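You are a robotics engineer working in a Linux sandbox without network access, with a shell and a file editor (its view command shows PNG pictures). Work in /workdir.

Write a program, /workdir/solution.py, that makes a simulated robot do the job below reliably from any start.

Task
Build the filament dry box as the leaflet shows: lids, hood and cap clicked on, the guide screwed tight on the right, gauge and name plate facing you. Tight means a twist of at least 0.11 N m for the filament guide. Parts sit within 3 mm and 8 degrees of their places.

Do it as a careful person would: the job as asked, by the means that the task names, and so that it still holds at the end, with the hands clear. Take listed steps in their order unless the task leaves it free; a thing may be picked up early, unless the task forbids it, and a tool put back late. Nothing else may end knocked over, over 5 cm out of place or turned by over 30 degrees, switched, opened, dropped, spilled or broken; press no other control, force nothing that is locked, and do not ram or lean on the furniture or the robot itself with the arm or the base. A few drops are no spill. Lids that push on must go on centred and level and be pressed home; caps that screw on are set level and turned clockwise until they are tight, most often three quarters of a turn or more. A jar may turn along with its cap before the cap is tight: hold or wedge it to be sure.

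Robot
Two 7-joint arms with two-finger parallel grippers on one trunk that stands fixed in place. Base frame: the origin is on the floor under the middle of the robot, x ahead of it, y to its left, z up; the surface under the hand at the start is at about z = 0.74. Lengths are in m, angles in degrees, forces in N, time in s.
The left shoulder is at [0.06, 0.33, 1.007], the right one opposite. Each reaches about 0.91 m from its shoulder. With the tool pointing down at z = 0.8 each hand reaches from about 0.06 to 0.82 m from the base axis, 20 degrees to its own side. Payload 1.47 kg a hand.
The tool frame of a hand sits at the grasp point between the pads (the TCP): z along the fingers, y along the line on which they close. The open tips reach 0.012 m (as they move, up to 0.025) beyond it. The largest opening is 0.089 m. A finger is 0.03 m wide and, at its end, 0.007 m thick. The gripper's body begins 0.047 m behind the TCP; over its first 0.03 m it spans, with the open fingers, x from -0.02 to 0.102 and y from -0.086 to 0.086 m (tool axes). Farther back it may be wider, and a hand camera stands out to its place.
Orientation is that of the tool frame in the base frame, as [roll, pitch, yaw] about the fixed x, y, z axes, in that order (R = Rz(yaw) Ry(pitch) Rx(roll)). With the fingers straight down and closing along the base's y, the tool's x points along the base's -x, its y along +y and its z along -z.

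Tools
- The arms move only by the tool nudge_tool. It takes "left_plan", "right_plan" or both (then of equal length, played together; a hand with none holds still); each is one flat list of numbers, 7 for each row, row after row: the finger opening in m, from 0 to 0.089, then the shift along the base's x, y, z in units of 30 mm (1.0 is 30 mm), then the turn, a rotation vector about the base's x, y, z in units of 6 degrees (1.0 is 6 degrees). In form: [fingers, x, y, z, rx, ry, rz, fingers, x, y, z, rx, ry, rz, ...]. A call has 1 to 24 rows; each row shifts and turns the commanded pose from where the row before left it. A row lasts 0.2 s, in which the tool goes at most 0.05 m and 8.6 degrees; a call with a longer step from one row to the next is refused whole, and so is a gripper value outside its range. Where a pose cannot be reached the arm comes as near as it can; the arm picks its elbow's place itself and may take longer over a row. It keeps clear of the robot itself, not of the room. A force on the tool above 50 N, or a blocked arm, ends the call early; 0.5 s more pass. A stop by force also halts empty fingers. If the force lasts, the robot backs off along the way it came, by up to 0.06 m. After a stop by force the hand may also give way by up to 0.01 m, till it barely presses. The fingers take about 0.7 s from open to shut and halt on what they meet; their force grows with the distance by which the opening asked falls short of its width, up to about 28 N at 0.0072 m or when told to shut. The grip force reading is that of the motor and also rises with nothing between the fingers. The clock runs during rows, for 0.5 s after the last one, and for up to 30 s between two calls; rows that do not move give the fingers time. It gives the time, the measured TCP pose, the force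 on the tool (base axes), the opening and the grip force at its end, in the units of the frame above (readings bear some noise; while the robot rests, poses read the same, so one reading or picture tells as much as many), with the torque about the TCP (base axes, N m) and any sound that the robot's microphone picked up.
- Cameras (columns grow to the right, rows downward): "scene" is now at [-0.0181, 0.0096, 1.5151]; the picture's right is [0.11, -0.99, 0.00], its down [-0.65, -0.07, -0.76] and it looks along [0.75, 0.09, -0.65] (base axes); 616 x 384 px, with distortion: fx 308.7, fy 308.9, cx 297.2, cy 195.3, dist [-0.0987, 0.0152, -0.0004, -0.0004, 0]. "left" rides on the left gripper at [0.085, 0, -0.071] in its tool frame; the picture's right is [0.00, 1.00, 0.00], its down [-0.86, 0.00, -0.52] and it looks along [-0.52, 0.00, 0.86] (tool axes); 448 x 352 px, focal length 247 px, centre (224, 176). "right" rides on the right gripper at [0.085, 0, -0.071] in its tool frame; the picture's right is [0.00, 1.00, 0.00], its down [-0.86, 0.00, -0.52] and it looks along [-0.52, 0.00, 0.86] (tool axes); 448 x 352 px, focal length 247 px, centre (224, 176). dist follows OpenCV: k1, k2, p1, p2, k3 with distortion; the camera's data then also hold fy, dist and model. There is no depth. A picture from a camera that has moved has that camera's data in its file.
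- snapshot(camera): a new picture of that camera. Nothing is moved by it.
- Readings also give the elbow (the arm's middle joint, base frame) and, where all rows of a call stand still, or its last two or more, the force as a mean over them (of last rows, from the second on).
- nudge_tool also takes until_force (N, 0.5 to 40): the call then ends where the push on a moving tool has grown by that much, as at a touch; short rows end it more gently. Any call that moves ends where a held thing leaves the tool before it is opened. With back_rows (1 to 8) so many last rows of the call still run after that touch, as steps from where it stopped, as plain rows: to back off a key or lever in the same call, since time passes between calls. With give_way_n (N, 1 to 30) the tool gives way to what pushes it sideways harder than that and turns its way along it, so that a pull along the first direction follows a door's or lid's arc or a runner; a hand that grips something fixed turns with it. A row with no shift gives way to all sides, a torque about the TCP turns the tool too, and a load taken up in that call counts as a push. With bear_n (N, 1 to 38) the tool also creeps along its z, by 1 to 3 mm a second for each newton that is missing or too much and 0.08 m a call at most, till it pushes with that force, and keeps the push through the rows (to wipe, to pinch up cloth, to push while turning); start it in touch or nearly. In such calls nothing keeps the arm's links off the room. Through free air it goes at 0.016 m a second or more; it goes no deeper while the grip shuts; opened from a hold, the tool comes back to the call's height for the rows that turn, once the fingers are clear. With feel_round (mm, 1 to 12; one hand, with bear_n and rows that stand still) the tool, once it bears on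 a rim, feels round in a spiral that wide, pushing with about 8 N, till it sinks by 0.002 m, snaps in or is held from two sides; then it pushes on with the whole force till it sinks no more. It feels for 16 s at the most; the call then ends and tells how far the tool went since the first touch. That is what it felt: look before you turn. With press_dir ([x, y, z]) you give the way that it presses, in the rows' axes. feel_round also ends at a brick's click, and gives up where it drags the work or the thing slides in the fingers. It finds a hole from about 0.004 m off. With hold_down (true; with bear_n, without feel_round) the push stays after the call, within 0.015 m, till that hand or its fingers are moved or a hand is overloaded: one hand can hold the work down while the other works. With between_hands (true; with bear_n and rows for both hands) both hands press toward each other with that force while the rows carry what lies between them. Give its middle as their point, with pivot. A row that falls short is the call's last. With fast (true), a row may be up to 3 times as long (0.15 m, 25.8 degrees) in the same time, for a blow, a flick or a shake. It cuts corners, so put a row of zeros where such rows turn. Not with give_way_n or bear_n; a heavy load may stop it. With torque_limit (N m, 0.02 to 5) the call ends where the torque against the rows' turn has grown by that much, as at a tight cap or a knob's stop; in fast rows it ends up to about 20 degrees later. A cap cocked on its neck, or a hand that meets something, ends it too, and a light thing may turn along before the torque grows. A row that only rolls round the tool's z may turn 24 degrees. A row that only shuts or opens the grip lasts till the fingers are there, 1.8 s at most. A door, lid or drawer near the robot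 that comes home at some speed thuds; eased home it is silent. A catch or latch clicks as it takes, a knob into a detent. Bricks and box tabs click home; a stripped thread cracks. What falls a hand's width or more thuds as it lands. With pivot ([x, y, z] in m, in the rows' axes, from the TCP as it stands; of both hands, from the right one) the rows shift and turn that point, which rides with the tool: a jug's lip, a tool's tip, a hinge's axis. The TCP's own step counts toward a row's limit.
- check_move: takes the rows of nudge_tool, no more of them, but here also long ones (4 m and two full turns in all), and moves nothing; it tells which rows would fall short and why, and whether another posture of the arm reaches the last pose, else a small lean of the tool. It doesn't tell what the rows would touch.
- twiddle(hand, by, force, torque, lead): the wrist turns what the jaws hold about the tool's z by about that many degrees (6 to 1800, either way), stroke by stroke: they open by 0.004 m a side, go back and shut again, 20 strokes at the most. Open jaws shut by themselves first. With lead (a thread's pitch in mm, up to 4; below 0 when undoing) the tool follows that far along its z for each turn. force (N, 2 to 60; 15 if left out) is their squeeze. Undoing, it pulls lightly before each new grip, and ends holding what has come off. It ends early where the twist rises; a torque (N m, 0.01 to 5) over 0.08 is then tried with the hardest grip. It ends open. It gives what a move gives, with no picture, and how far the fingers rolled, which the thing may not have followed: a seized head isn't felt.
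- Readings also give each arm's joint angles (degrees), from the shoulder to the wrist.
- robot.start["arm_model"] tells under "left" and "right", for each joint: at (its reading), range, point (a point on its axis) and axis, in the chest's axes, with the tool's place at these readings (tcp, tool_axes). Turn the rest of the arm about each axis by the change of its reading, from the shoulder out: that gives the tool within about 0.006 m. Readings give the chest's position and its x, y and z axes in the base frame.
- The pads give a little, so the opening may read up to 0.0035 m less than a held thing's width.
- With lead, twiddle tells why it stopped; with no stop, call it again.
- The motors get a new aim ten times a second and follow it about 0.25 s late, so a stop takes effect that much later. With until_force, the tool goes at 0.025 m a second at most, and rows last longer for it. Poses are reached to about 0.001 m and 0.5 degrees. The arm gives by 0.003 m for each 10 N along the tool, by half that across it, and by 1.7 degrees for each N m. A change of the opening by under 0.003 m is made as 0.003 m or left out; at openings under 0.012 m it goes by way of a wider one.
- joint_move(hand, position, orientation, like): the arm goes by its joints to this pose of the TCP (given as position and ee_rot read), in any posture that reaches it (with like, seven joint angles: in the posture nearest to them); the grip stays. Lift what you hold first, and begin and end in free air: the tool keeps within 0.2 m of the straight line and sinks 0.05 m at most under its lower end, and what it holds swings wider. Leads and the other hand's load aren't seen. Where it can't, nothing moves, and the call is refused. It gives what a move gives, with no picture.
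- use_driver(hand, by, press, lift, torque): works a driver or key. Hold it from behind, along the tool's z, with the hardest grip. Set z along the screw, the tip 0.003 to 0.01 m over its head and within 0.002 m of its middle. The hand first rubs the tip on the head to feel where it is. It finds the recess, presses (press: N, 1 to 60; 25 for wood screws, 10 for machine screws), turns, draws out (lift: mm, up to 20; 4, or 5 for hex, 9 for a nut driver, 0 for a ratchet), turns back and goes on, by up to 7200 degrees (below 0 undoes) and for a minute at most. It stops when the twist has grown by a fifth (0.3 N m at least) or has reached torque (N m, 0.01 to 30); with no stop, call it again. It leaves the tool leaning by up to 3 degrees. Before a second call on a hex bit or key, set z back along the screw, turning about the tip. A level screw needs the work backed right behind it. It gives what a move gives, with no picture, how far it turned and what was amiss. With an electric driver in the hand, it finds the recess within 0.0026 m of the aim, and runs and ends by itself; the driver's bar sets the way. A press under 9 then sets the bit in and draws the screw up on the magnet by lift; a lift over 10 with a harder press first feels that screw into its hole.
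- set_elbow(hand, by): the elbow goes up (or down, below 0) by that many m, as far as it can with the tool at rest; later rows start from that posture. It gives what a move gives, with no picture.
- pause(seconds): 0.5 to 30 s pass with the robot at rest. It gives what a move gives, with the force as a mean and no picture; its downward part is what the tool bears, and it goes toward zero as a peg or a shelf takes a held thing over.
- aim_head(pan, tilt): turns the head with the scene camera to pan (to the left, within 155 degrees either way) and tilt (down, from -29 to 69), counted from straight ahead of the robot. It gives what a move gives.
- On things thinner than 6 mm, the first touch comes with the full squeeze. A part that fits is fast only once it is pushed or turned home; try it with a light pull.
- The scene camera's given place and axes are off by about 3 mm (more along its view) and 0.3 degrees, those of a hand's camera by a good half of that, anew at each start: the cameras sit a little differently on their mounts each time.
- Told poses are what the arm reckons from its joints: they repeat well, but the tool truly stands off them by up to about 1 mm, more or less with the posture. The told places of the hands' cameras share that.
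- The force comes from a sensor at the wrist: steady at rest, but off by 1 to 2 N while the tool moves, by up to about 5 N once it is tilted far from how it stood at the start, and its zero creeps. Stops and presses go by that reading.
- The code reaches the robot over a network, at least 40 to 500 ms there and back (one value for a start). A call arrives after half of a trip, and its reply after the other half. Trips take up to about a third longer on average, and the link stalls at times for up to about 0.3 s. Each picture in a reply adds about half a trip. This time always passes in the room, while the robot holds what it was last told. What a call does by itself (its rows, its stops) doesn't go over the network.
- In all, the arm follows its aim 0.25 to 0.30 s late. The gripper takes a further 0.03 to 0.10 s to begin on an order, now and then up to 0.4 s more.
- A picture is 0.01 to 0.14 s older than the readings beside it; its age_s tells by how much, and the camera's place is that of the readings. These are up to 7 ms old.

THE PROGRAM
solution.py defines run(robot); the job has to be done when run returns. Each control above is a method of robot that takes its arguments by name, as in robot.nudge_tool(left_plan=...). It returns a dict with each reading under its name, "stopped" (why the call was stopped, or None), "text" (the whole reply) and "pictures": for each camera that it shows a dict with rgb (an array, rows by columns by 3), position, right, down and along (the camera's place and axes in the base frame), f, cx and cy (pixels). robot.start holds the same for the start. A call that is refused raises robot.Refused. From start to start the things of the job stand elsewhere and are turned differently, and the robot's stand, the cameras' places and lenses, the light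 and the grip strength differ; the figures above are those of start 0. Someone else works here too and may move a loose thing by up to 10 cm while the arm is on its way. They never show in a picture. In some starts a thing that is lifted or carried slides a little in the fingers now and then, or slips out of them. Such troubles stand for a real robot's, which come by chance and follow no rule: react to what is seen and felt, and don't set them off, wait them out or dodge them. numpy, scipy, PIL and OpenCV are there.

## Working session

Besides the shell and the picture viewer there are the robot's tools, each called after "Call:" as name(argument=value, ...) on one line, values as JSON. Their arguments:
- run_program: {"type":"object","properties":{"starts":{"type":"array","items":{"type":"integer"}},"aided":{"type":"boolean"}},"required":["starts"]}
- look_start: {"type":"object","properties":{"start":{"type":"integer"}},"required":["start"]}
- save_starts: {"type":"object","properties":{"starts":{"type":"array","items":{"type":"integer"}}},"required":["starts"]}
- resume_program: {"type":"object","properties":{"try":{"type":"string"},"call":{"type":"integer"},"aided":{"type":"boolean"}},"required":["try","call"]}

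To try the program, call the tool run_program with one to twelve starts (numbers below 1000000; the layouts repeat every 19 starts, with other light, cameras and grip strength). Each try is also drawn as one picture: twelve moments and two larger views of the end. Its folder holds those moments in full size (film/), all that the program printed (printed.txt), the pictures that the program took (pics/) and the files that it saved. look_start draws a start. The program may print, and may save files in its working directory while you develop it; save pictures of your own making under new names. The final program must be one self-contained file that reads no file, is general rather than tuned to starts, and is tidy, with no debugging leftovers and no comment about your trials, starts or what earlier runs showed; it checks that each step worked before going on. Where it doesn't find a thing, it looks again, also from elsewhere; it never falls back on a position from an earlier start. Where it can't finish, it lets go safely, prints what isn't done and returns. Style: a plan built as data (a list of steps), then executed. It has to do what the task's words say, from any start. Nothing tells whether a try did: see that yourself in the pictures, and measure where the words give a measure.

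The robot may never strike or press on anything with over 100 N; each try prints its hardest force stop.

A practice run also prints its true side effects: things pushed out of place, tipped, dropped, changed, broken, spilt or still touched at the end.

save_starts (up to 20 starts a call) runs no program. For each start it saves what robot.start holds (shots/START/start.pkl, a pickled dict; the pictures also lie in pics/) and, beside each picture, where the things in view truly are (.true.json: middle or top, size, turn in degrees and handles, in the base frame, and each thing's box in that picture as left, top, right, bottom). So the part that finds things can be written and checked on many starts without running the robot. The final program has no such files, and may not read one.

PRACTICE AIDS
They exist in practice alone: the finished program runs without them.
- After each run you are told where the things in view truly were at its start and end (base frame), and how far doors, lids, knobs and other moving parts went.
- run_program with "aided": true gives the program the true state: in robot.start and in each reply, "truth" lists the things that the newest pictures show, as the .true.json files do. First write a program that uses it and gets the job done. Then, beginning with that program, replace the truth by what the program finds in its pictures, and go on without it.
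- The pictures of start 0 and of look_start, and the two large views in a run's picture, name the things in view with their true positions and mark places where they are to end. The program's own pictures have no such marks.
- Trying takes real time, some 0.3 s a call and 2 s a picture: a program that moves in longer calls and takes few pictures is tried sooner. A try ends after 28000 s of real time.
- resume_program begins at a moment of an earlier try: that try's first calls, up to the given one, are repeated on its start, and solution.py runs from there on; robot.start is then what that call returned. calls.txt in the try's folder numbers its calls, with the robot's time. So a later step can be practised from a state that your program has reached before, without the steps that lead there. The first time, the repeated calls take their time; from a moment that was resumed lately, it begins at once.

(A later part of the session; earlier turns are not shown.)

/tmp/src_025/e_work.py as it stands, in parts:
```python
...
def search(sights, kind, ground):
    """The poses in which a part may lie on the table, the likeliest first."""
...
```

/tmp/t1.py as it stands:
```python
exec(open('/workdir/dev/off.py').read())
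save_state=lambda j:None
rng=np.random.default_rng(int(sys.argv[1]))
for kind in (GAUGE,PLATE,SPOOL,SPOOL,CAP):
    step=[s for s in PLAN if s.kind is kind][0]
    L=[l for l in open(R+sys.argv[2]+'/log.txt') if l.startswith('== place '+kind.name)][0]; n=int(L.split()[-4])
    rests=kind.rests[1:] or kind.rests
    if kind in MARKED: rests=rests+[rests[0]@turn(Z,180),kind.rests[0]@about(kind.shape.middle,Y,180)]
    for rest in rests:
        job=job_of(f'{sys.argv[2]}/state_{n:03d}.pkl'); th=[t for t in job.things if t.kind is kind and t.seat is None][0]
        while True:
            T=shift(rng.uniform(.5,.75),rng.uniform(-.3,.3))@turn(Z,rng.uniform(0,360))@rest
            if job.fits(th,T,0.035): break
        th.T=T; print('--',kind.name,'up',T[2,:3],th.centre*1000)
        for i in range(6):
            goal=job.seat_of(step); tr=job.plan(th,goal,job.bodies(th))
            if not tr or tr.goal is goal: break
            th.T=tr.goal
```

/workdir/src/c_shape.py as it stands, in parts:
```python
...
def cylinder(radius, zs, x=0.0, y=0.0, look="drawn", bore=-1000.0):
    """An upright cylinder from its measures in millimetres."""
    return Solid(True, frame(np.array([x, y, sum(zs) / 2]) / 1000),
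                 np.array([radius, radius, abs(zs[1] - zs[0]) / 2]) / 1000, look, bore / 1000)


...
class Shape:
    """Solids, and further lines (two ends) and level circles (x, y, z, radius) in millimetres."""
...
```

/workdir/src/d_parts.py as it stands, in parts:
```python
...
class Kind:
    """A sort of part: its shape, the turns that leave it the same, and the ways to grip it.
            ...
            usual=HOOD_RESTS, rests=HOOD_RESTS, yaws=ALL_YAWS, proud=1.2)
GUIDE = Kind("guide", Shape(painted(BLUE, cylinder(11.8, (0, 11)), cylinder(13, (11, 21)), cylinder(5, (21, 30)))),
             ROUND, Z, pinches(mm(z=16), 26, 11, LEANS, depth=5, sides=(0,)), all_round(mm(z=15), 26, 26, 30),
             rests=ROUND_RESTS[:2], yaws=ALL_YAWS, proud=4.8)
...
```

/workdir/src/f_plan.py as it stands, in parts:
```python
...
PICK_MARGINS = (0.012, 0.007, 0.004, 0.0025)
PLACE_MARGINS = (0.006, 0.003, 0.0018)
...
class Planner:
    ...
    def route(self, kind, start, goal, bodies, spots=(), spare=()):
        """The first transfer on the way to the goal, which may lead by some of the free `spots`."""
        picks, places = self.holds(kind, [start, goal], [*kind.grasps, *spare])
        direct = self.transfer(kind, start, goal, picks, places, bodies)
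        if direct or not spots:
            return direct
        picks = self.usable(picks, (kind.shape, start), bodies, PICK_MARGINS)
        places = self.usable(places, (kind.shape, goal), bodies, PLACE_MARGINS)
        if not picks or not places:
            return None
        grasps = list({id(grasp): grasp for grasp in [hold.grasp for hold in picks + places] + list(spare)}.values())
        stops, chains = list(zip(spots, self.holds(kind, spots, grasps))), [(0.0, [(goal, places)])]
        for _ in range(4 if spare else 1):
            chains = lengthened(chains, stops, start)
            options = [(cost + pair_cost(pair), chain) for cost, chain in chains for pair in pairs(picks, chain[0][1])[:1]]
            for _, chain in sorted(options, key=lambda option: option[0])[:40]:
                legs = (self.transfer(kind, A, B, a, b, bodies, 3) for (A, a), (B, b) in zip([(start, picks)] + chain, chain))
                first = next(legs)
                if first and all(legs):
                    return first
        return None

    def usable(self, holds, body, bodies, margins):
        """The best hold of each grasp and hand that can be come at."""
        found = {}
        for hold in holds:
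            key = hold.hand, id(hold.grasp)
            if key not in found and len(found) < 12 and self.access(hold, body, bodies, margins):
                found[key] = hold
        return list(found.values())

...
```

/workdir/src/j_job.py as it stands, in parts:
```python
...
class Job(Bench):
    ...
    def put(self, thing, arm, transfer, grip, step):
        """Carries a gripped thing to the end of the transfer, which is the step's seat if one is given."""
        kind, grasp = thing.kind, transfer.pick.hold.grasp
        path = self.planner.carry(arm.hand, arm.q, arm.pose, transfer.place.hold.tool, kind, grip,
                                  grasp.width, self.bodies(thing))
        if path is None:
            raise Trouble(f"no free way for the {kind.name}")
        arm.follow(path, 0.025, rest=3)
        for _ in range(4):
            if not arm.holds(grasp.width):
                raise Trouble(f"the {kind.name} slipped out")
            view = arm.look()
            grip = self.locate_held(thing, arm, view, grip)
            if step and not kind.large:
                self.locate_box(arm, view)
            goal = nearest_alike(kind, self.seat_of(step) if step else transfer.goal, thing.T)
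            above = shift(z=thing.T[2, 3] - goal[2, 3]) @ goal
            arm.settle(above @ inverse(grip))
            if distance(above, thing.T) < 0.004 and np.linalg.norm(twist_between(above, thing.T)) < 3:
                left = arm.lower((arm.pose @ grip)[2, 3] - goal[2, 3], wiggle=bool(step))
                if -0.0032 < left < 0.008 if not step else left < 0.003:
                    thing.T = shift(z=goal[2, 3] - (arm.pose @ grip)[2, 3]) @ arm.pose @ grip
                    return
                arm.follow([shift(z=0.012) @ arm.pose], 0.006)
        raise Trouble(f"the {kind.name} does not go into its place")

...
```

View /tmp/s.png

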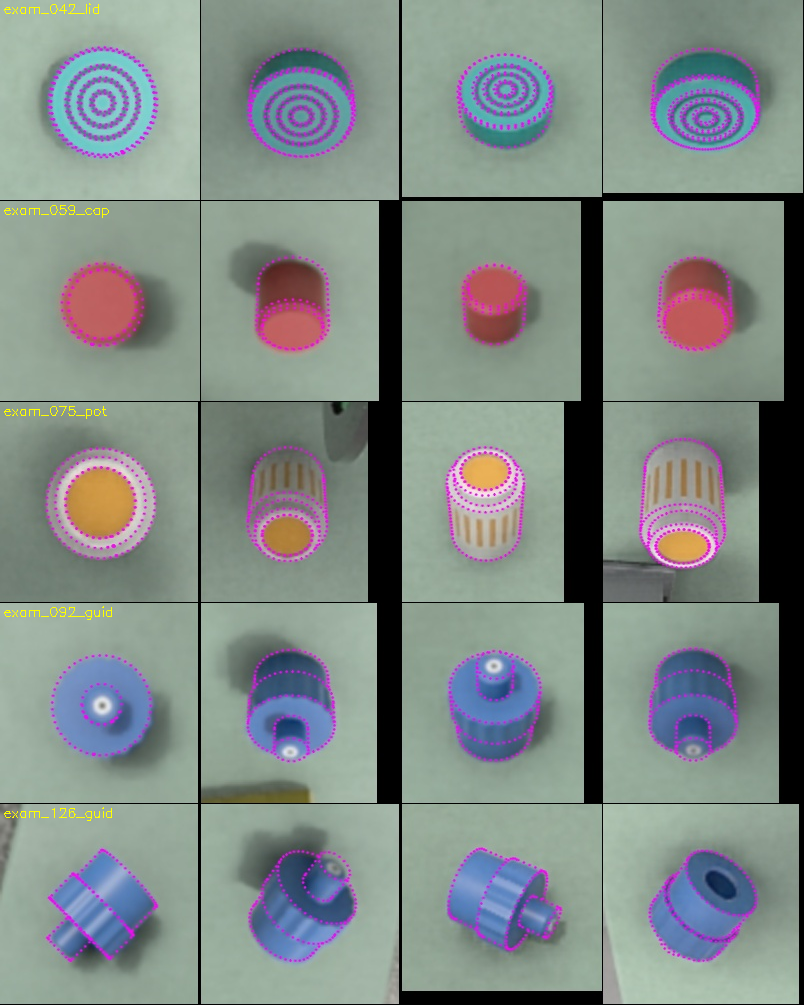

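```bash
cd /workdir; cat > dev/sub.py <<'E'
def sub(f,a,b):
    f='/workdir/'+f; s=open(f).read(); assert s.count(a)==1,(f,a,s.count(a)); open(f,'w').write(s.replace(a,b))
E
python3 - <<'E'
exec(open('/workdir/dev/sub.py').read())
sub('src/f_plan.py','''        picks = self.usable(picks, (kind.shape, start), bodies, PICK_MARGINS)
        places = self.usable(places, (kind.shape, goal), bodies, PLACE_MARGINS)
''','''        picks = self.usable(picks, (kind.shape, start), bodies, PICK_MARGINS, 12 + 2 * len(spare))
        places = self.usable(places, (kind.shape, goal), bodies, PLACE_MARGINS, 12 + 2 * len(spare))
''')
sub('src/f_plan.py','''    def usable(self, holds, body, bodies, margins):''','''    def usable(self, holds, body, bodies, margins, most=12):''')
sub('src/f_plan.py','''len(found) < 12 and''','''len(found) < most and''')
sub('src/j_job.py','''                if -0.0032 < left < 0.008 if not step else left < 0.003:''','''                if left < 0.003 if step else -0.0032 < left < 0.008:''')
sub('src/d_parts.py','''cylinder(5, (21, 30)))),''','''cylinder(5, (21, 30))),
                            circles=[(0, 0, 0, 4.7)]),''')
sub('src/d_parts.py','''GUIDE = Kind("guide", Shape(painted''','''GUIDE = Kind("guide",
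             Shape(painted''')
sub('src/d_parts.py','''                            circles=[(0, 0, 0, 4.7)]),''','''                   circles=[(0, 0, 0, 4.7)]),''')
E
dev/build.sh dev/none.py; sed -i 's/for kind in (GAUGE,PLATE,SPOOL,SPOOL,CAP)/for kind in (PLATE,LID,POT)/' /tmp/t1.py; time python3 /tmp/t1.py 1 025_start70 | cut -c1-150; cat dev/summ.py
```

```text
2066 solution.py
-- name plate up [-1.  0.  0.] [578.5 184.4 744. ]
 #280 plan name plate l49 lean 60/30 open 0.074/0.062 q [ -12   33    8  122   87   53 -150] to [500. 200. 740.] VIA tilt 0 cpu 4
 #280 plan name plate r11 lean 15/15 open 0.074/0.062 q [ 48  46   2  88   2  32 -13] to [644.6  49.6 750.2]  cpu 0
-- name plate up [0. 1. 0.] [ 620.2 -209.7  765. ]
 #280 plan name plate r89 lean 60/60 open 0.032/0.020 q [ -13   33   11  122  103   45 -153] to [ 550. -350.  765.] VIA tilt 90 cpu 5
 #280 plan name plate r85 lean 60/30 open 0.032/0.020 q [ 37  43 -16 105 -46  70 144] to [ 550. -350.  740.] VIA tilt 0 cpu 4
 #280 plan name plate r11 lean 15/15 open 0.074/0.062 q [  9  27  -7 115 -13  48 132] to [644.6  49.6 750.2]  cpu 0
-- name plate up [1. 0. 0.] [532.1 180.8 744. ]
 #280 plan name plate l51 lean 60/30 open 0.074/0.062 q [ 56  41 -17 109 -51  66 144] to [550. 200. 740.] VIA tilt 0 cpu 5
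 #280 plan name plate l11 lean 15/15 open 0.074/0.062 q [ 27  27  -7 114 -15  45 122] to [644.6  49.6 750.2]  cpu 0
-- name plate up [-0.  0. -1.] [ 568.5 -295.7  752. ]
 #280 plan name plate NONE cpu 13 [ 568.5 -295.7  752. ]
-- lid up [-1.  0.  0.] [678.9 206.7 755.4]
 #143 plan lid l38 lean 30/30 open 0.055/0.043 q [ 26  64  -9  52 -17  81 128] to [500.  350.  755.4] VIA tilt 90 cpu 3
 #143 plan lid l33 lean 30/60 open 0.055/0.043 q [-24  22   7 126  36  48  44] to [729.9 126.7 785.1]  cpu 1
-- lid up [-0.  0. -1.] [550.3 292.9 745.5]
 #143 plan lid l37 lean 60/30 open 0.055/0.037 q [ 14  45  -2 150  13 -75   6] to [550.  300.  755.4] VIA tilt 90 cpu 5
 #143 plan lid l33 lean 30/60 open 0.055/0.043 q [-16  19  11 133  59  28  61] to [729.9 126.7 785.1]  cpu 1
-- pot up [-1.  0.  0.] [499.7 272.8 755. ]
 #67 plan pot l33 lean 30/60 open 0.054/0.042 q [   1   13    2  142 -109   10  -56] to [600. 550. 740.] VIA tilt 0 cpu 3
 #67 plan pot l2 lean 15/15 open 0.054/0.036 q [-20  28  -2 118  -3  20  11] to [730.2 126.3 750.4]  cpu 0
-- pot up [-0.  0. -1.] [ 596.4 -288.1  759.7]
 #67 plan pot r45 lean 60/30 open 0.054/0.042 q [ 11  45  -2 143   9 -68   3] to [ 550. -250.  755.] VIA tilt 90 cpu 3
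 #67 plan pot r32 lean 60/30 open 0.054/0.042 q [ -31   40   17  111   52   65 -144] to [ 500. -250.  740.] VIA tilt 0 cpu 3
 #67 plan pot l3 lean 22/22 open 0.054/0.042 q [ 50  48   3  84   3  26 -11] to [730.2 126.3 750.4]  cpu 0
import sys,re,glob,os
for d in sorted(glob.glob(f'/workdir/runs/{sys.argv[1]}*')):
    if not os.path.exists(d+'/log.txt'): continue
    L=open(d+'/log.txt').read().split('\n'); out=[]; step=''; n=0; t=0; snaps=0; tw=''
    for l in L:
        m=re.match(r'\s+#(\d+)',l)
        if m: n=int(m[1])
        m=re.search(r' t(\d+) p ',l)
        if m: t=m[1]
        if l.startswith('=='): step=' '.join(l.split()[1:3])
        if 'HEARD' in l:
            h=l.split('HEARD')[1].split(' q ')[0].strip()
            if 'snap' in h and step.startswith('click'): snaps+=1
            else: out.append(f'#{n} [{step}] heard {h}')
        if '!!' in l: out.append(f'#{n} [{step}] '+l.split('!!')[1].split(' q ')[0][:90])
        if 'looking again' in l: out.append(f'#{n} [{step}] '+l.split(';')[0][:100])
        if l.startswith('LEFT') and l!='LEFT []': out.append(l[:60])
        if 'Error' in l or 'Traceback' in l: out.append(l[:150])
        if 'twists' in l: tw=l
        m=re.match(r' #\d+ (held|locate|found) (.*?) (moved|m0).*err \[(.*?)\] tilt (\d+)(?: yaw (\S+))?',l)
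        if m:
            e=[float(x) for x in m[4].split()]; lim=6 if m[1]=='found' else 3.6
            s=re.search(r's(\d\.\d+)/',l)
            if (max(map(abs,e))>lim and (not s or float(s[1])>.2)) or (m[6] and abs(float(m[6]))>4 and not(m[1]!='held' and abs(float(m[6]))>172 and m[2][0] in 'gnf')): out.append('ERR'+re.sub(r'\s+',' ',l)[:125])
        m=re.match(r' #\d+ held (.*?) moved \[(.*?)\] \[(.*?)\]',l)
        if m and (max(abs(float(x)) for x in m[2].split())>3 or max(abs(float(x)) for x in m[3].split())>3): out.append('SLID'+re.sub(r'\s+',' ',l)[:125])
    faces=[re.search(r' (\S+)$',l)[1][:4] for l in L if ' face ' in l]
    s=int(d.split('start')[1])
    print(f"{os.path.basename(d)} L{s%19} calls {n} t {t} snaps {snaps} faces {faces} tw",' '.join(tw.replace(']','').split()[-6:]))
    for o in out[:int(os.environ.get('N',14))]: print('    ',o)
real	0m48.721s
user	0m48.807s
sys	0m0.081s
```

```bash
cd /workdir; cat > dev/summ.py <<'E'
import sys,re,glob,os
for d in sorted(glob.glob(f'/workdir/runs/{sys.argv[1]}*'),key=lambda d:int(d.split('start')[1].split('_')[0])):
    if not os.path.exists(d+'/log.txt'): continue
    L=open(d+'/log.txt').read().split('\n'); out=[]; step=''; n=0; t=0; snaps=0; downs=[]
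    for l in L:
        m=re.match(r'\s+#(\d+)',l)
        if m: n=int(m[1])
        m=re.search(r' t(\d+) p ',l)
        if m: t=m[1]
        if l.startswith('=='): step=' '.join(l.split()[1:3])
        if 'HEARD' in l:
            h=l.split('HEARD')[1].split(' q ')[0].strip()
            if 'snap' in h and step.startswith('click'): snaps+=1
            else: out.append(f'#{n} [{step}] heard {h}')
        if '!!' in l: out.append(f'#{n} [{step}] '+l.split('!!')[1].split(' q ')[0][:70])
        if 'looking again' in l: out.append(f'#{n} [{step}] '+l.split(';')[0][:100])
        if l.startswith('LEFT') and l!='LEFT []': out.append(l[:60])
        if 'Error' in l or 'Traceback' in l: out.append(l[:150])
        if 'UNSEATED' in l or 'MISSING' in l: out.append(f'#{n} '+l.split('unsure')[1])
        if ' NONE ' in l or ' examine ' in l or 'SLID' in l: out.append(re.sub(r'\s+',' ',l)[1:110])
        if ' down left' in l and abs(float(l.split()[-1]))>2.5: out.append(f'[{step}]'+l)
        m=re.match(r' #\d+ (held|locate|found) (.*?) (moved|m0).*err \[(.*?)\] tilt (\d+)/(\d+)(?: yaw (\S+))?',l)
        if m:
            e=[float(x) for x in m[4].split()]; lim=6.6 if m[1]=='found' else 3.6
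            s=re.search(r's(\d\.\d+)/',l); tl=abs(int(m[5])-int(m[6])); tl=min(tl,abs(180-int(m[5])-int(m[6]))) if m[2] in('roller','spool') else tl
            if (max(map(abs,e))>lim and (not s or float(s[1])>.2)) or tl>5 or (m[7] and abs(float(m[7]))>4 and not(m[1]!='held' and abs(float(m[7]))>172 and m[2][0] in 'gnf')): out.append('ERR'+re.sub(r'\s+',' ',l)[:135])
    s=int(d.split('start')[1].split('_')[0])
    print(f"{os.path.basename(d)} L{s%19} calls {n} t {t} snaps {snaps}")
    for o in out[:int(os.environ.get('N',14))]: print('    ',o)
E
```

```text
(no output)
```

Call:
run_program(starts=[76,77,78,80,84,85,86,87,91,92,93,94], aided=true)

```text
start 76: the program ran to its end; ended at 1118 s after 660 calls; force stops 0; side effects: none; picture: runs/027_start76/film.png
truly, at the start (base frame, m): spool roller middle [0.478, 0.131, 0.763], turned -95.0 degrees; spool roller middle [0.473, 0.061, 0.763], turned -95.0 degrees; silica gel pot middle [0.621, 0.263, 0.76], turned 141.0 degrees; silica gel pot middle [0.621, 0.355, 0.76], turned 167.0 degrees; silica gel pot middle [0.776, -0.013, 0.76], turned 50.0 degrees; humidity gauge middle [0.479, -0.017, 0.756], turned 158.0 degrees; name plate middle [0.471, -0.158, 0.752], turned 4.0 degrees; sample spool middle [0.73, 0.197, 0.806], turned -74.0 degrees; gel pot lid middle [0.514, 0.253, 0.745], turned -49.0 degrees; gel pot lid middle [0.514, 0.312, 0.745], turned -88.0 degrees; gel pot lid middle [0.484, 0.386, 0.745], turned -168.0 degrees; clear hood middle [0.72, -0.271, 0.789], turned 43.0 degrees; filament guide middle [0.47, -0.269, 0.755], turned -162.0 degrees; dust cap middle [0.521, -0.264, 0.748], turned -90.0 degrees; roller holder middle [0.476, 0.097, 0.751], turned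 -95.0 degrees; dry box foot middle [0.65, 0.0, 0.756], turned -90.0 degrees
truly, at the end (base frame, m): silica gel pot middle [0.678, -0.08, 0.77], turned 110.0 degrees; silica gel pot middle [0.638, 0.075, 0.77], turned 135.0 degrees; humidity gauge middle [0.631, -0.077, 0.766], turned -91.0 degrees; name plate middle [0.593, -0.001, 0.762], turned -91.0 degrees; sample spool middle [0.658, -0.002, 0.827], turned -91.0 degrees; gel pot lid middle [0.681, 0.074, 0.79], turned -80.0 degrees; gel pot lid middle [0.678, -0.08, 0.79], turned -134.0 degrees; gel pot lid middle [0.638, 0.075, 0.79], turned 146.0 degrees; clear hood middle [0.658, -0.002, 0.836], turned -91.0 degrees; filament guide middle [0.657, -0.074, 0.917], turned -132.0 degrees; dust cap middle [0.657, -0.074, 0.932], turned -76.0 degrees
LEFT 0

start 77: the program ran to its end; ended at 1232 s after 595 calls; force stops 0; side effects: none; picture: runs/027_start77/film.png
truly, at the start (base frame, m): spool roller middle [0.669, -0.003, 0.763], turned -87.0 degrees; spool roller middle [0.673, -0.073, 0.763], turned -87.0 degrees; silica gel pot middle [0.609, 0.086, 0.76], turned -112.0 degrees; silica gel pot middle [0.617, 0.255, 0.76], turned -105.0 degrees; silica gel pot middle [0.773, 0.286, 0.76], turned -153.0 degrees; humidity gauge middle [0.634, -0.16, 0.756], turned 59.0 degrees; name plate middle [0.746, -0.262, 0.752], turned 160.0 degrees; sample spool middle [0.768, 0.134, 0.806], turned -110.0 degrees; gel pot lid middle [0.596, 0.031, 0.745], turned 177.0 degrees; gel pot lid middle [0.69, 0.097, 0.745], turned -176.0 degrees; gel pot lid middle [0.62, 0.144, 0.745], turned 84.0 degrees; clear hood middle [0.857, -0.373, 0.826], turned -97.0 degrees; filament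 guide middle [0.666, -0.244, 0.755], turned 90.0 degrees; dust cap middle [0.647, -0.289, 0.748], turned -105.0 degrees; roller holder middle [0.671, -0.037, 0.751], turned -87.0 degrees; spool holder middle [0.768, 0.134, 0.753], turned -110.0 degrees
truly, at the end (base frame, m): spool roller middle [0.81, -0.135, 0.767], turned -90.0 degrees; spool roller middle [0.811, -0.066, 0.767], turned -90.0 degrees; silica gel pot middle [0.832, -0.023, 0.77], turned -126.0 degrees; silica gel pot middle [0.788, -0.023, 0.77], turned -134.0 degrees; silica gel pot middle [0.832, -0.177, 0.77], turned 175.0 degrees; humidity gauge middle [0.784, -0.175, 0.766], turned -90.0 degrees; name plate middle [0.744, -0.1, 0.762], turned -90.0 degrees; sample spool middle [0.811, -0.1, 0.828], turned -90.0 degrees; gel pot lid middle [0.832, -0.177, 0.79], turned 161.0 degrees; gel pot lid middle [0.832, -0.023, 0.79], turned 169.0 degrees; gel pot lid middle [0.788, -0.023, 0.79], turned 69.0 degrees; clear hood middle [0.81, -0.1, 0.836], turned -90.0 degrees; filament guide middle [0.666, -0.244, 0.755], turned 90.0 degrees; dust cap middle [0.647, -0.289, 0.748], turned -105.0 degrees
LEFT 5

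start 78: the program ran to its end; ended at 963 s after 579 calls; force stops 0; side effects: none; picture: runs/027_start78/film.png
truly, at the start (base frame, m): spool roller middle [0.568, 0.117, 0.763], turned -111.0 degrees; spool roller middle [0.542, 0.052, 0.763], turned -111.0 degrees; silica gel pot middle [0.659, -0.101, 0.76], turned 151.0 degrees; silica gel pot middle [0.623, 0.506, 0.76], turned 158.0 degrees; silica gel pot middle [0.714, 0.365, 0.76], turned -105.0 degrees; humidity gauge middle [0.59, -0.031, 0.756], turned 99.0 degrees; name plate middle [0.477, -0.073, 0.752], turned 125.0 degrees; sample spool middle [0.843, 0.17, 0.806], turned -55.0 degrees; gel pot lid middle [0.685, 0.23, 0.745], turned 136.0 degrees; gel pot lid middle [0.617, 0.289, 0.745], turned -41.0 degrees; gel pot lid middle [0.539, 0.265, 0.745], turned 110.0 degrees; clear hood middle [0.677, -0.268, 0.789], turned -64.0 degrees; filament guide middle [0.514, -0.26, 0.755], turned 11.0 degrees; dust cap middle [0.516, -0.33, 0.748], turned 35.0 degrees; roller holder middle [0.555, 0.085, 0.751], turned -111.0 degrees; dry box foot middle [0.7, 0.05, 0.756], turned -90.0 degrees
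truly, at the end (base frame, m): spool roller middle [0.71, 0.084, 0.767], turned -90.0 degrees; spool roller middle [0.71, 0.015, 0.767], turned -90.0 degrees; silica gel pot middle [0.732, -0.028, 0.77], turned 147.0 degrees; silica gel pot middle [0.688, 0.127, 0.77], turned 129.0 degrees; silica gel pot middle [0.732, 0.127, 0.77], turned -119.0 degrees; humidity gauge middle [0.684, -0.025, 0.766], turned -90.0 degrees; name plate middle [0.644, 0.05, 0.762], turned -90.0 degrees; sample spool middle [0.711, 0.05, 0.827], turned -90.0 degrees; gel pot lid middle [0.732, 0.127, 0.79], turned 136.0 degrees; gel pot lid middle [0.732, -0.028, 0.79], turned -73.0 degrees; gel pot lid middle [0.688, 0.127, 0.79], turned 110.0 degrees; clear hood middle [0.71, 0.05, 0.836], turned -90.0 degrees; filament guide middle [0.514, -0.26, 0.755], turned 11.0 degrees; dust cap middle [0.516, -0.33, 0.748], turned 35.0 degrees
LEFT 5

start 80: the program ran to its end; ended at 1087 s after 588 calls; force stops 0; side effects: none; picture: runs/027_start80/film.png
truly, at the start (base frame, m): spool roller middle [0.578, 0.064, 0.763], turned -85.0 degrees; spool roller middle [0.584, -0.006, 0.763], turned -85.0 degrees; silica gel pot middle [0.538, 0.418, 0.76], turned -99.0 degrees; silica gel pot middle [0.619, 0.221, 0.76], turned 151.0 degrees; silica gel pot middle [0.67, 0.41, 0.76], turned -34.0 degrees; humidity gauge middle [0.556, -0.156, 0.756], turned 151.0 degrees; name plate middle [0.623, -0.271, 0.752], turned -41.0 degrees; sample spool middle [0.851, 0.268, 0.806], turned -109.0 degrees; gel pot lid middle [0.76, 0.199, 0.745], turned -100.0 degrees; gel pot lid middle [0.671, 0.279, 0.745], turned 127.0 degrees; gel pot lid middle [0.739, 0.288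, 0.745], turned 52.0 degrees; clear hood middle [0.781, -0.295, 0.789], turned -110.0 degrees; filament guide middle [0.587, -0.34, 0.755], turned 93.0 degrees; dust cap middle [0.6, -0.206, 0.748], turned -142.0 degrees; roller holder middle [0.581, 0.029, 0.751], turned -85.0 degrees; dry box foot middle [0.75, 0.05, 0.756], turned -90.0 degrees
truly, at the end (base frame, m): spool roller middle [0.761, 0.084, 0.767], turned -90.0 degrees; spool roller middle [0.76, 0.015, 0.767], turned -90.0 degrees; silica gel pot middle [0.738, 0.127, 0.77], turned -129.0 degrees; silica gel pot middle [0.782, 0.127, 0.77], turned 150.0 degrees; silica gel pot middle [0.782, -0.027, 0.77], turned -94.0 degrees; humidity gauge middle [0.735, -0.025, 0.766], turned -90.0 degrees; name plate middle [0.694, 0.05, 0.762], turned -90.0 degrees; sample spool middle [0.761, 0.05, 0.827], turned -90.0 degrees; gel pot lid middle [0.782, 0.127, 0.79], turned -100.0 degrees; gel pot lid middle [0.738, 0.127, 0.79], turned 111.0 degrees; gel pot lid middle [0.782, -0.027, 0.79], turned 24.0 degrees; clear hood middle [0.76, 0.05, 0.836], turned -90.0 degrees; filament guide middle [0.587, -0.34, 0.755], turned 93.0 degrees; dust cap middle [0.6, -0.206, 0.748], turned -142.0 degrees
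LEFT 5

start 84: the program ran to its end; ended at 1294 s after 657 calls; force stops 0; side effects: none; picture: runs/027_start84/film.png
truly, at the start (base frame, m): spool roller middle [0.487, 0.139, 0.763], turned -83.0 degrees; spool roller middle [0.495, 0.07, 0.763], turned -83.0 degrees; silica gel pot middle [0.609, 0.344, 0.76], turned 105.0 degrees; silica gel pot middle [0.501, 0.409, 0.76], turned -175.0 degrees; humidity gauge middle [0.443, -0.008, 0.756], turned 153.0 degrees; name plate middle [0.471, -0.06, 0.752], turned 138.0 degrees; sample spool middle [0.685, 0.348, 0.806], turned -89.0 degrees; gel pot lid middle [0.5, 0.278, 0.745], turned -33.0 degrees; gel pot lid middle [0.556, 0.363, 0.745], turned -169.0 degrees; gel pot lid middle [0.6, 0.484, 0.745], turned 34.0 degrees; clear hood middle [0.71, -0.179, 0.789], turned 180.0 degrees; filament guide middle [0.493, -0.119, 0.755], turned -67.0 degrees; dust cap middle [0.519, -0.206, 0.748], turned -107.0 degrees; roller holder middle [0.491, 0.105, 0.751], turned -83.0 degrees
truly, at the end (base frame, m): silica gel pot middle [0.679, 0.022, 0.77], turned 139.0 degrees; silica gel pot middle [0.637, 0.176, 0.77], turned 107.0 degrees; humidity gauge middle [0.631, 0.025, 0.766], turned -90.0 degrees; name plate middle [0.593, 0.1, 0.762], turned -91.0 degrees; sample spool middle [0.658, 0.099, 0.827], turned -91.0 degrees; gel pot lid middle [0.681, 0.176, 0.79], turned -48.0 degrees; gel pot lid middle [0.679, 0.022, 0.79], turned 161.0 degrees; gel pot lid middle [0.637, 0.176, 0.79], turned 3.0 degrees; clear hood middle [0.658, 0.099, 0.836], turned -91.0 degrees; filament guide middle [0.657, 0.027, 0.917], turned -52.0 degrees; dust cap middle [0.657, 0.027, 0.932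], turned -91.0 degrees
LEFT 0

start 85: the program ran to its end; ended at 1306 s after 687 calls; force stops 0; side effects: none; picture: runs/027_start85/film.png
truly, at the start (base frame, m): spool roller middle [0.486, 0.006, 0.763], turned -87.0 degrees; spool roller middle [0.49, -0.064, 0.763], turned -87.0 degrees; silica gel pot middle [0.6, -0.127, 0.76], turned 174.0 degrees; silica gel pot middle [0.72, 0.279, 0.76], turned 96.0 degrees; silica gel pot middle [0.537, 0.157, 0.76], turned -5.0 degrees; humidity gauge middle [0.497, -0.126, 0.756], turned 38.0 degrees; name plate middle [0.558, -0.196, 0.752], turned -10.0 degrees; sample spool middle [0.657, 0.248, 0.806], turned -89.0 degrees; gel pot lid middle [0.471, 0.175, 0.745], turned -141.0 degrees; gel pot lid middle [0.547, 0.308, 0.745], turned 88.0 degrees; gel pot lid middle [0.598, 0.469, 0.745], turned -71.0 degrees; clear hood middle [0.73, -0.185, 0.789], turned 92.0 degrees; filament guide middle [0.559, -0.277, 0.755], turned -101.0 degrees; dust cap middle [0.66, -0.346, 0.748], turned -36.0 degrees; roller holder middle [0.488, -0.029, 0.751], turned -87.0 degrees; spool holder middle [0.657, 0.248, 0.753], turned -89.0 degrees
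truly, at the end (base frame, m): spool roller middle [0.66, 0.084, 0.767], turned -90.0 degrees; spool roller middle [0.66, 0.015, 0.767], turned -90.0 degrees; silica gel pot middle [0.683, -0.028, 0.77], turned 175.0 degrees; silica gel pot middle [0.638, 0.127, 0.77], turned 82.0 degrees; humidity gauge middle [0.635, -0.026, 0.766], turned -90.0 degrees; name plate middle [0.594, 0.049, 0.762], turned -90.0 degrees; sample spool middle [0.661, 0.049, 0.827], turned -90.0 degrees; gel pot lid middle [0.682, 0.126, 0.79], turned -156.0 degrees; gel pot lid middle [0.683, -0.028, 0.79], turned 59.0 degrees; gel pot lid middle [0.638, 0.127, 0.79], turned -131.0 degrees; clear hood middle [0.66, 0.049, 0.836], turned -90.0 degrees; filament guide middle [0.66, -0.023, 0.917], turned -85.0 degrees; dust cap middle [0.66, -0.023, 0.931], turned -5.0 degrees
LEFT 0

start 86: the program ran to its end; ended at 1700 s after 687 calls; force stops 0; side effects: none; picture: runs/027_start86/film.png
truly, at the start (base frame, m): spool roller middle [0.557, 0.01, 0.763], turned -84.0 degrees; spool roller middle [0.565, -0.06, 0.763], turned -84.0 degrees; silica gel pot middle [0.626, 0.396, 0.76], turned 157.0 degrees; silica gel pot middle [0.521, 0.2, 0.76], turned 170.0 degrees; silica gel pot middle [0.755, 0.176, 0.76], turned -165.0 degrees; humidity gauge middle [0.601, -0.175, 0.756], turned -96.0 degrees; name plate middle [0.523, -0.204, 0.752], turned -16.0 degrees; sample spool middle [0.839, 0.154, 0.806], turned -103.0 degrees; gel pot lid middle [0.53, 0.141, 0.745], turned -122.0 degrees; gel pot lid middle [0.722, 0.278, 0.745], turned -122.0 degrees; gel pot lid middle [0.56, 0.353, 0.745], turned -86.0 degrees; clear hood middle [0.771, -0.325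, 0.789], turned 140.0 degrees; filament guide middle [0.594, -0.282, 0.755], turned -1.0 degrees; dust cap middle [0.572, -0.391, 0.748], turned 100.0 degrees; roller holder middle [0.561, -0.024, 0.751], turned -84.0 degrees; dry box foot middle [0.7, 0.0, 0.756], turned -90.0 degrees
truly, at the end (base frame, m): spool roller middle [0.705, 0.031, 0.767], turned -93.0 degrees; spool roller middle [0.701, -0.037, 0.767], turned -94.0 degrees; silica gel pot middle [0.626, 0.396, 0.76], turned 157.0 degrees; silica gel pot middle [0.522, 0.203, 0.76], turned 161.0 degrees; silica gel pot middle [0.729, 0.073, 0.77], turned -168.0 degrees; humidity gauge middle [0.601, -0.175, 0.756], turned -96.0 degrees; name plate middle [0.523, -0.204, 0.752], turned -16.0 degrees; sample spool middle [0.839, 0.154, 0.806], turned -103.0 degrees; gel pot lid middle [0.53, 0.141, 0.745], turned -122.0 degrees; gel pot lid middle [0.722, 0.278, 0.745], turned -122.0 degrees; gel pot lid middle [0.56, 0.353, 0.745], turned -86.0 degrees; clear hood middle [0.771, -0.325, 0.789], turned 140.0 degrees; filament guide middle [0.594, -0.282, 0.755], turned -1.0 degrees; dust cap middle [0.572, -0.391, 0.748], turned 100.0 degrees
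LEFT 18

start 87: the program ran to its end; ended at 1546 s after 861 calls; force stops 0; side effects: none; picture: runs/027_start87/film.png
truly, at the start (base frame, m): spool roller middle [0.547, 0.027, 0.763], turned -100.0 degrees; spool roller middle [0.535, -0.042, 0.763], turned -100.0 degrees; silica gel pot middle [0.586, 0.25, 0.76], turned 18.0 degrees; silica gel pot middle [0.552, 0.193, 0.76], turned -69.0 degrees; silica gel pot middle [0.665, 0.259, 0.76], turned -65.0 degrees; humidity gauge middle [0.57, -0.182, 0.756], turned 30.0 degrees; name plate middle [0.528, -0.232, 0.752], turned 162.0 degrees; sample spool middle [0.77, 0.253, 0.806], turned -98.0 degrees; gel pot lid middle [0.636, 0.158, 0.745], turned -88.0 degrees; gel pot lid middle [0.505, 0.128, 0.745], turned -55.0 degrees; gel pot lid middle [0.532, 0.333, 0.745], turned 48.0 degrees; clear hood middle [0.765, -0.328, 0.789], turned 56.0 degrees; filament guide middle [0.551, -0.284, 0.755], turned 41.0 degrees; dust cap middle [0.504, -0.428, 0.748], turned 111.0 degrees; roller holder middle [0.541, -0.007, 0.751], turned -100.0 degrees; dry box foot middle [0.7, 0.0, 0.756], turned -90.0 degrees
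truly, at the end (base frame, m): spool roller middle [0.709, 0.032, 0.767], turned -91.0 degrees; spool roller middle [0.708, -0.036, 0.767], turned -91.0 degrees; silica gel pot middle [0.688, 0.075, 0.77], turned 17.0 degrees; silica gel pot middle [0.729, -0.079, 0.77], turned -99.0 degrees; humidity gauge middle [0.682, -0.077, 0.766], turned -91.0 degrees; name plate middle [0.643, -0.001, 0.762], turned -91.0 degrees; sample spool middle [0.708, -0.002, 0.827], turned -91.0 degrees; gel pot lid middle [0.732, 0.075, 0.79], turned -89.0 degrees; gel pot lid middle [0.729, -0.079, 0.79], turned -86.0 degrees; gel pot lid middle [0.688, 0.075, 0.79], turned 32.0 degrees; clear hood middle [0.709, -0.002, 0.836], turned -91.0 degrees; filament guide middle [0.708, -0.074, 0.917], turned 55.0 degrees; dust cap middle [0.708, -0.074, 0.933], turned 65.0 degrees
LEFT 2

start 91: the program ran to its end; ended at 1176 s after 641 calls; force stops 0; side effects: none; picture: runs/027_start91/film.png
truly, at the start (base frame, m): spool roller middle [0.525, -0.145, 0.763], turned -93.0 degrees; spool roller middle [0.521, -0.215, 0.763], turned -93.0 degrees; silica gel pot middle [0.814, 0.253, 0.76], turned -34.0 degrees; silica gel pot middle [0.585, 0.131, 0.76], turned -74.0 degrees; silica gel pot middle [0.687, 0.281, 0.76], turned -176.0 degrees; humidity gauge middle [0.593, -0.229, 0.756], turned -104.0 degrees; name plate middle [0.55, -0.284, 0.752], turned -117.0 degrees; sample spool middle [0.826, 0.093, 0.806], turned -61.0 degrees; gel pot lid middle [0.558, 0.073, 0.745], turned -20.0 degrees; gel pot lid middle [0.674, 0.102, 0.745], turned -45.0 degrees; gel pot lid middle [0.551, 0.189, 0.745], turned -89.0 degrees; clear hood middle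 [0.76, -0.362, 0.789], turned -68.0 degrees; filament guide middle [0.551, -0.342, 0.755], turned -26.0 degrees; dust cap middle [0.713, -0.572, 0.748], turned 15.0 degrees; roller holder middle [0.523, -0.179, 0.751], turned -93.0 degrees; dry box foot middle [0.7, -0.1, 0.756], turned -90.0 degrees
truly, at the end (base frame, m): spool roller middle [0.71, -0.067, 0.767], turned -90.0 degrees; spool roller middle [0.71, -0.136, 0.767], turned -90.0 degrees; silica gel pot middle [0.731, -0.179, 0.77], turned -64.0 degrees; silica gel pot middle [0.732, -0.025, 0.77], turned -90.0 degrees; silica gel pot middle [0.688, -0.024, 0.77], turned 154.0 degrees; humidity gauge middle [0.683, -0.177, 0.766], turned -90.0 degrees; name plate middle [0.644, -0.101, 0.762], turned -90.0 degrees; sample spool middle [0.71, -0.102, 0.827], turned -90.0 degrees; gel pot lid middle [0.731, -0.179, 0.79], turned -51.0 degrees; gel pot lid middle [0.732, -0.025, 0.79], turned -46.0 degrees; gel pot lid middle [0.688, -0.024, 0.79], turned -104.0 degrees; clear hood middle [0.71, -0.101, 0.836], turned -90.0 degrees; filament guide middle [0.709, -0.173, 0.917], turned -12.0 degrees; dust cap middle [0.709, -0.173, 0.932], turned 45.0 degrees
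LEFT 0

start 92: the program ran to its end; ended at 1191 s after 683 calls; force stops 0; side effects: none; picture: runs/027_start92/film.png
truly, at the start (base frame, m): spool roller middle [0.622, 0.118, 0.763], turned -95.0 degrees; spool roller middle [0.617, 0.048, 0.763], turned -95.0 degrees; silica gel pot middle [0.638, -0.023, 0.76], turned -104.0 degrees; silica gel pot middle [0.576, 0.374, 0.76], turned -8.0 degrees; silica gel pot middle [0.723, 0.473, 0.76], turned 18.0 degrees; humidity gauge middle [0.564, -0.035, 0.756], turned -55.0 degrees; name plate middle [0.631, -0.105, 0.752], turned -10.0 degrees; sample spool middle [0.841, 0.287, 0.806], turned -59.0 degrees; gel pot lid middle [0.637, 0.2, 0.745], turned 133.0 degrees; gel pot lid middle [0.577, 0.202, 0.745], turned 46.0 degrees; gel pot lid middle [0.579, 0.437, 0.745], turned -16.0 degrees; clear hood middle [0.801, -0.266, 0.789], turned -1.0 degrees; filament guide middle [0.626, -0.229, 0.755], turned -58.0 degrees; dust cap middle [0.577, -0.266, 0.748], turned 147.0 degrees; roller holder middle [0.619, 0.084, 0.751], turned -95.0 degrees; dry box foot middle [0.75, 0.05, 0.756], turned -90.0 degrees
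truly, at the end (base frame, m): silica gel pot middle [0.777, -0.031, 0.77], turned -41.0 degrees; silica gel pot middle [0.737, 0.124, 0.77], turned -14.0 degrees; humidity gauge middle [0.73, -0.028, 0.766], turned -91.0 degrees; name plate middle [0.692, 0.049, 0.762], turned -91.0 degrees; sample spool middle [0.758, 0.047, 0.827], turned -91.0 degrees; gel pot lid middle [0.781, 0.123, 0.79], turned 131.0 degrees; gel pot lid middle [0.777, -0.031, 0.79], turned 14.0 degrees; gel pot lid middle [0.737, 0.124, 0.79], turned -47.0 degrees; clear hood middle [0.758, 0.047, 0.836], turned -91.0 degrees; filament guide middle [0.756, -0.025, 0.917], turned -45.0 degrees; dust cap middle [0.756, -0.025, 0.932], turned 161.0 degrees
LEFT 0

start 93: the program ran to its end; ended at 1677 s after 819 calls; force stops 0; side effects: none; picture: runs/027_start93/film.png
truly, at the start (base frame, m): spool roller middle [0.552, 0.056, 0.763], turned -81.0 degrees; spool roller middle [0.564, -0.013, 0.763], turned -81.0 degrees; silica gel pot middle [0.857, 0.201, 0.76], turned 131.0 degrees; silica gel pot middle [0.535, 0.281, 0.76], turned 81.0 degrees; silica gel pot middle [0.506, 0.35, 0.76], turned 90.0 degrees; humidity gauge middle [0.559, -0.107, 0.756], turned -34.0 degrees; name plate middle [0.631, -0.149, 0.752], turned 68.0 degrees; sample spool middle [0.704, 0.25, 0.806], turned -81.0 degrees; gel pot lid middle [0.551, 0.157, 0.745], turned 77.0 degrees; gel pot lid middle [0.595, 0.215, 0.745], turned 98.0 degrees; gel pot lid middle [0.635, 0.38, 0.745], turned -144.0 degrees; clear hood middle [0.806, -0.209, 0.826], turned -115.0 degrees; filament guide middle [0.557, -0.285, 0.755], turned 19.0 degrees; dust cap middle [0.599, -0.375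, 0.748], turned 82.0 degrees; roller holder middle [0.558, 0.022, 0.751], turned -81.0 degrees; spool holder middle [0.704, 0.25, 0.753], turned -81.0 degrees
truly, at the end (base frame, m): spool roller middle [0.709, 0.084, 0.767], turned -90.0 degrees; spool roller middle [0.71, 0.015, 0.767], turned -90.0 degrees; silica gel pot middle [0.731, 0.127, 0.77], turned 145.0 degrees; silica gel pot middle [0.732, -0.028, 0.77], turned 51.0 degrees; silica gel pot middle [0.687, 0.126, 0.77], turned 90.0 degrees; humidity gauge middle [0.684, -0.026, 0.766], turned -90.0 degrees; name plate middle [0.644, 0.049, 0.762], turned -89.0 degrees; sample spool middle [0.71, 0.05, 0.827], turned -90.0 degrees; gel pot lid middle [0.732, -0.028, 0.79], turned 63.0 degrees; gel pot lid middle [0.731, 0.127, 0.79], turned 113.0 degrees; gel pot lid middle [0.687, 0.126, 0.79], turned -159.0 degrees; clear hood middle [0.71, 0.05, 0.836], turned -90.0 degrees; filament guide middle [0.71, -0.022, 0.917], turned 35.0 degrees; dust cap middle [0.71, -0.023, 0.933], turned 112.0 degrees
LEFT 2

start 94: the program ran to its end; ended at 1370 s after 687 calls; force stops 0; side effects: none; picture: runs/027_start94/film.png
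truly, at the start (base frame, m): spool roller middle [0.603, 0.101, 0.763], turned -91.0 degrees; spool roller middle [0.602, 0.031, 0.763], turned -91.0 degrees; silica gel pot middle [0.655, 0.386, 0.76], turned 57.0 degrees; silica gel pot middle [0.712, 0.519, 0.76], turned 14.0 degrees; silica gel pot middle [0.848, 0.4, 0.76], turned -18.0 degrees; humidity gauge middle [0.553, -0.094, 0.756], turned 44.0 degrees; name plate middle [0.566, -0.169, 0.752], turned -14.0 degrees; sample spool middle [0.707, 0.256, 0.806], turned -112.0 degrees; gel pot lid middle [0.602, 0.182, 0.745], turned 26.0 degrees; gel pot lid middle [0.559, 0.243, 0.745], turned 77.0 degrees; gel pot lid middle [0.622, 0.311, 0.745], turned -44.0 degrees; clear hood middle [0.792, -0.271, 0.789], turned 46.0 degrees; filament guide middle [0.616, -0.255, 0.755], turned -93.0 degrees; dust cap middle [0.606, -0.316, 0.748], turned 119.0 degrees; roller holder middle [0.603, 0.067, 0.751], turned -91.0 degrees; dry box foot middle [0.75, 0.05, 0.756], turned -90.0 degrees
truly, at the end (base frame, m): spool roller middle [0.76, 0.083, 0.767], turned -90.0 degrees; spool roller middle [0.759, 0.014, 0.767], turned -90.0 degrees; silica gel pot middle [0.782, -0.028, 0.77], turned -2.0 degrees; silica gel pot middle [0.738, 0.126, 0.77], turned -16.0 degrees; humidity gauge middle [0.734, -0.026, 0.766], turned -90.0 degrees; name plate middle [0.694, 0.049, 0.762], turned -90.0 degrees; sample spool middle [0.76, 0.049, 0.827], turned -90.0 degrees; gel pot lid middle [0.782, 0.126, 0.79], turned 26.0 degrees; gel pot lid middle [0.782, -0.028, 0.79], turned 48.0 degrees; gel pot lid middle [0.738, 0.126, 0.79], turned -89.0 degrees; clear hood middle [0.76, 0.049, 0.836], turned -90.0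 degrees; filament guide middle [0.76, -0.023, 0.917], turned -93.0 degrees; dust cap middle [0.76, -0.023, 0.932], turned 152.0 degrees
LEFT 0
```

```bash
cd /workdir; N=12 python3 dev/summ.py 027
```

```text
027_start76 L0 calls 660 t 1118 snaps 5
027_start77 L1 calls 595 t 1232 snaps 4
     #340 [place hood] stopped in row 5 (right hand): the held thing left the tool; the comma
     #340 [place hood] the right arm was stopped in row 5 (right hand): the held thing left the tool
     #406 [click hood] stopped in row 4 (right hand): the arm was blocked; the commanded pose
     #406 [click hood] the right arm was stopped in row 4 (right hand): the arm was blocked
     #456 [click hood] stopped in row 4 (right hand): the arm was blocked; the commanded pose
     #456 [click hood] the right arm was stopped in row 4 (right hand): the arm was blocked
     #488 [click hood] no hand gets at the hood
     #514 [click hood] no hand gets at the hood
     #540  [] MISSING roller rack MISSING guide MISSING cap
     #541 [click hood] no hand gets at the hood
     #568  [] MISSING roller rack MISSING guide MISSING cap
     #569 [click hood] no hand gets at the hood
027_start78 L2 calls 579 t 962 snaps 4
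     #296 held spool moved [-0.1 2.1 -5.6] [-0.1 0.2 0. ] s0.69/0.93 L0.59 err [ 0.1 0.3 -0.5] tilt 90/90 yaw 0.2 
     #367 [click hood] stopped in row 4 (left hand): the arm was blocked; the commanded pose 
     #367 [click hood] the left arm was stopped in row 4 (left hand): the arm was blocked
     #415 [click hood] stopped in row 4 (left hand): the arm was blocked; the commanded pose 
     #415 [click hood] the left arm was stopped in row 4 (left hand): the arm was blocked
     #465 [click hood] stopped in row 4 (left hand): the arm was blocked; the commanded pose 
     #465 [click hood] the left arm was stopped in row 4 (left hand): the arm was blocked
     #497 [click hood] no hand gets at the hood
     ERR #522 found roller rack m0 [851.4 168.8 751.5] err [296.4 83.8 0.5] tilt 0/0 yaw 55.1
     #523 [click hood] no hand gets at the hood
     #551 [click hood] no hand gets at the hood
     #578  [] MISSING roller rack MISSING guide MISSING cap
027_start80 L4 calls 588 t 1087 snaps 4
     #375 [click hood] stopped in row 4 (left hand): the arm was blocked; the commanded pose 
     #375 [click hood] the left arm was stopped in row 4 (left hand): the arm was blocked
     #424 [click hood] stopped in row 4 (left hand): the arm was blocked; the commanded pose 
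     #424 [click hood] the left arm was stopped in row 4 (left hand): the arm was blocked
     #475 [click hood] stopped in row 4 (left hand): the arm was blocked; the commanded pose 
     #475 [click hood] the left arm was stopped in row 4 (left hand): the arm was blocked
     #507 [click hood] no hand gets at the hood
     #533 [click hood] no hand gets at the hood
     #559  [] MISSING roller rack MISSING guide MISSING cap
     #560 [click hood] no hand gets at the hood
     #587  [] MISSING roller rack MISSING guide MISSING cap
     #588 [click hood] no hand gets at the hood
027_start84 L8 calls 657 t 1294 snaps 5
     #86 plan pot NONE cpu 17 [750.1 390.2 759.8]
     #109 plan pot NONE cpu 11 [750.1 390.2 759.8]
     ERR #324 locate foot moved [-3.3 -1.9 -0.1] [ 0. 0. -0.2] s0.45/0.43 L0.49 err [-4.1 -1.5 -1. ] tilt 0/0 yaw -0.0 
027_start85 L9 calls 687 t 1306 snaps 5
     #105 plan pot NONE cpu 8 [719.2 279.6 759.8]
     ERR #666 locate cap moved [ 1. -1.8 0.1] [0. 0. 0.] s0.62/1.00 L0.66 err [-0.8 -1.4 -3.8] tilt 0/0 
     ERR #669 locate cap moved [-0. -0. 0.1] [0. 0. 0.] s0.59/1.00 L0.67 err [-0.8 -1.5 -3.7] tilt 0/0 
027_start86 L10 calls 687 t 1699 snaps 0
     #30  [] MISSING hood
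     [place pot] #122 down left 4.3
     [place pot] #132 down left 4.7
     ERR #134 locate foot moved [-0.5 -0.5 -0.2] [ 0. 0. -0.3] s0.49/0.41 L0.46 err [-0.6 -1.2 -3.8] tilt 0/0 yaw -0.3 
     [place pot] #142 down left 4.8
     #151 [place pot] the pot does not go into its place
     ERR #179 found lid m0 [529. 141.2 745.5] err [-1. 0.2 0.5] tilt 0/180
     ERR #179 found lid m0 [720.1 279.9 745.5] err [-1.9 1.9 0.5] tilt 0/180
     ERR #179 found lid m0 [558.1 354.1 745.5] err [-1.9 1.1 0.5] tilt 0/180
     #180 examine pot
     [place pot] #215 down left 4.1
     ERR #217 locate foot moved [-4.4 -0.5 -0.3] [ 0. 0. -0.4] s0.47/0.37 L0.40 err [-4.3 -0.7 -3.9] tilt 0/0 yaw 0.3 
027_start87 L11 calls 861 t 1546 snaps 4
     #343 [place hood] stopped in row 5 (right hand): the held thing left the tool; the comma
     #343 [place hood] the right arm was stopped in row 5 (right hand): the held thing left the tool
     #683 [place cap] the hood is not where it was
     ERR #718 found roller rack m0 [765.7 246.3 751.5] err [224.7 254.3 0.5] tilt 0/0 yaw 2.0
     ERR #718 found cap m0 [707.2 -74.3 928.5] err [-0.8 -0.3 -4.5] tilt 0/104
     #719 plan cap NONE cpu 3 [708.1 -74.7 930.2]
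     #719 [place cap] no way to bring the cap to its place
     #752  [] MISSING roller rack MISSING cap
     #753 [place cap] no cap is to be seen
     #778  [] MISSING roller rack MISSING cap
     #779 [place cap] no cap is to be seen
     #806  [] MISSING roller rack MISSING cap
027_start91 L15 calls 641 t 1176 snaps 5
027_start92 L16 calls 683 t 1191 snaps 5
     #328 [place hood] the hood is not where it was
     ERR #356 found roller rack m0 [643. 100.2 751.5] err [24. 16.2 0.5] tilt 0/0 yaw -89.2
027_start93 L17 calls 819 t 1676 snaps 4
     ERR #526 locate guide moved [ 0.1 0.2 -0.2] [0. 0. 0.] s0.63/1.00 L0.66 err [ 0.8 -0.5 4.3] tilt 0/0 
     ERR #543 locate guide moved [-0. -0.1 -0.3] [0. 0. 0.] s0.64/1.00 L0.66 err [ 0.7 -0.6 3.9] tilt 0/0 
     ERR #577 locate guide moved [-0.1 0.1 -0.2] [0. 0. 0.] s0.62/1.00 L0.66 err [ 0.8 -0.5 4.4] tilt 0/0 
     [place cap] #613 down left 4.1
     #629 [place cap] the cap does not sit right
     ERR #660 found cap m0 [709.9 -24.1 931.6] err [-0.1 -1.1 -1.4] tilt 0/171
     #661 examine cap
     #672 plan cap NONE cpu 3 [710.2 -23.1 934.1]
     #672 [place cap] no way to bring the cap to its place
     #708  [] MISSING roller rack MISSING cap
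     #709 [place cap] no cap is to be seen
     #736  [] MISSING roller rack MISSING cap
027_start94 L18 calls 687 t 1370 snaps 5
```

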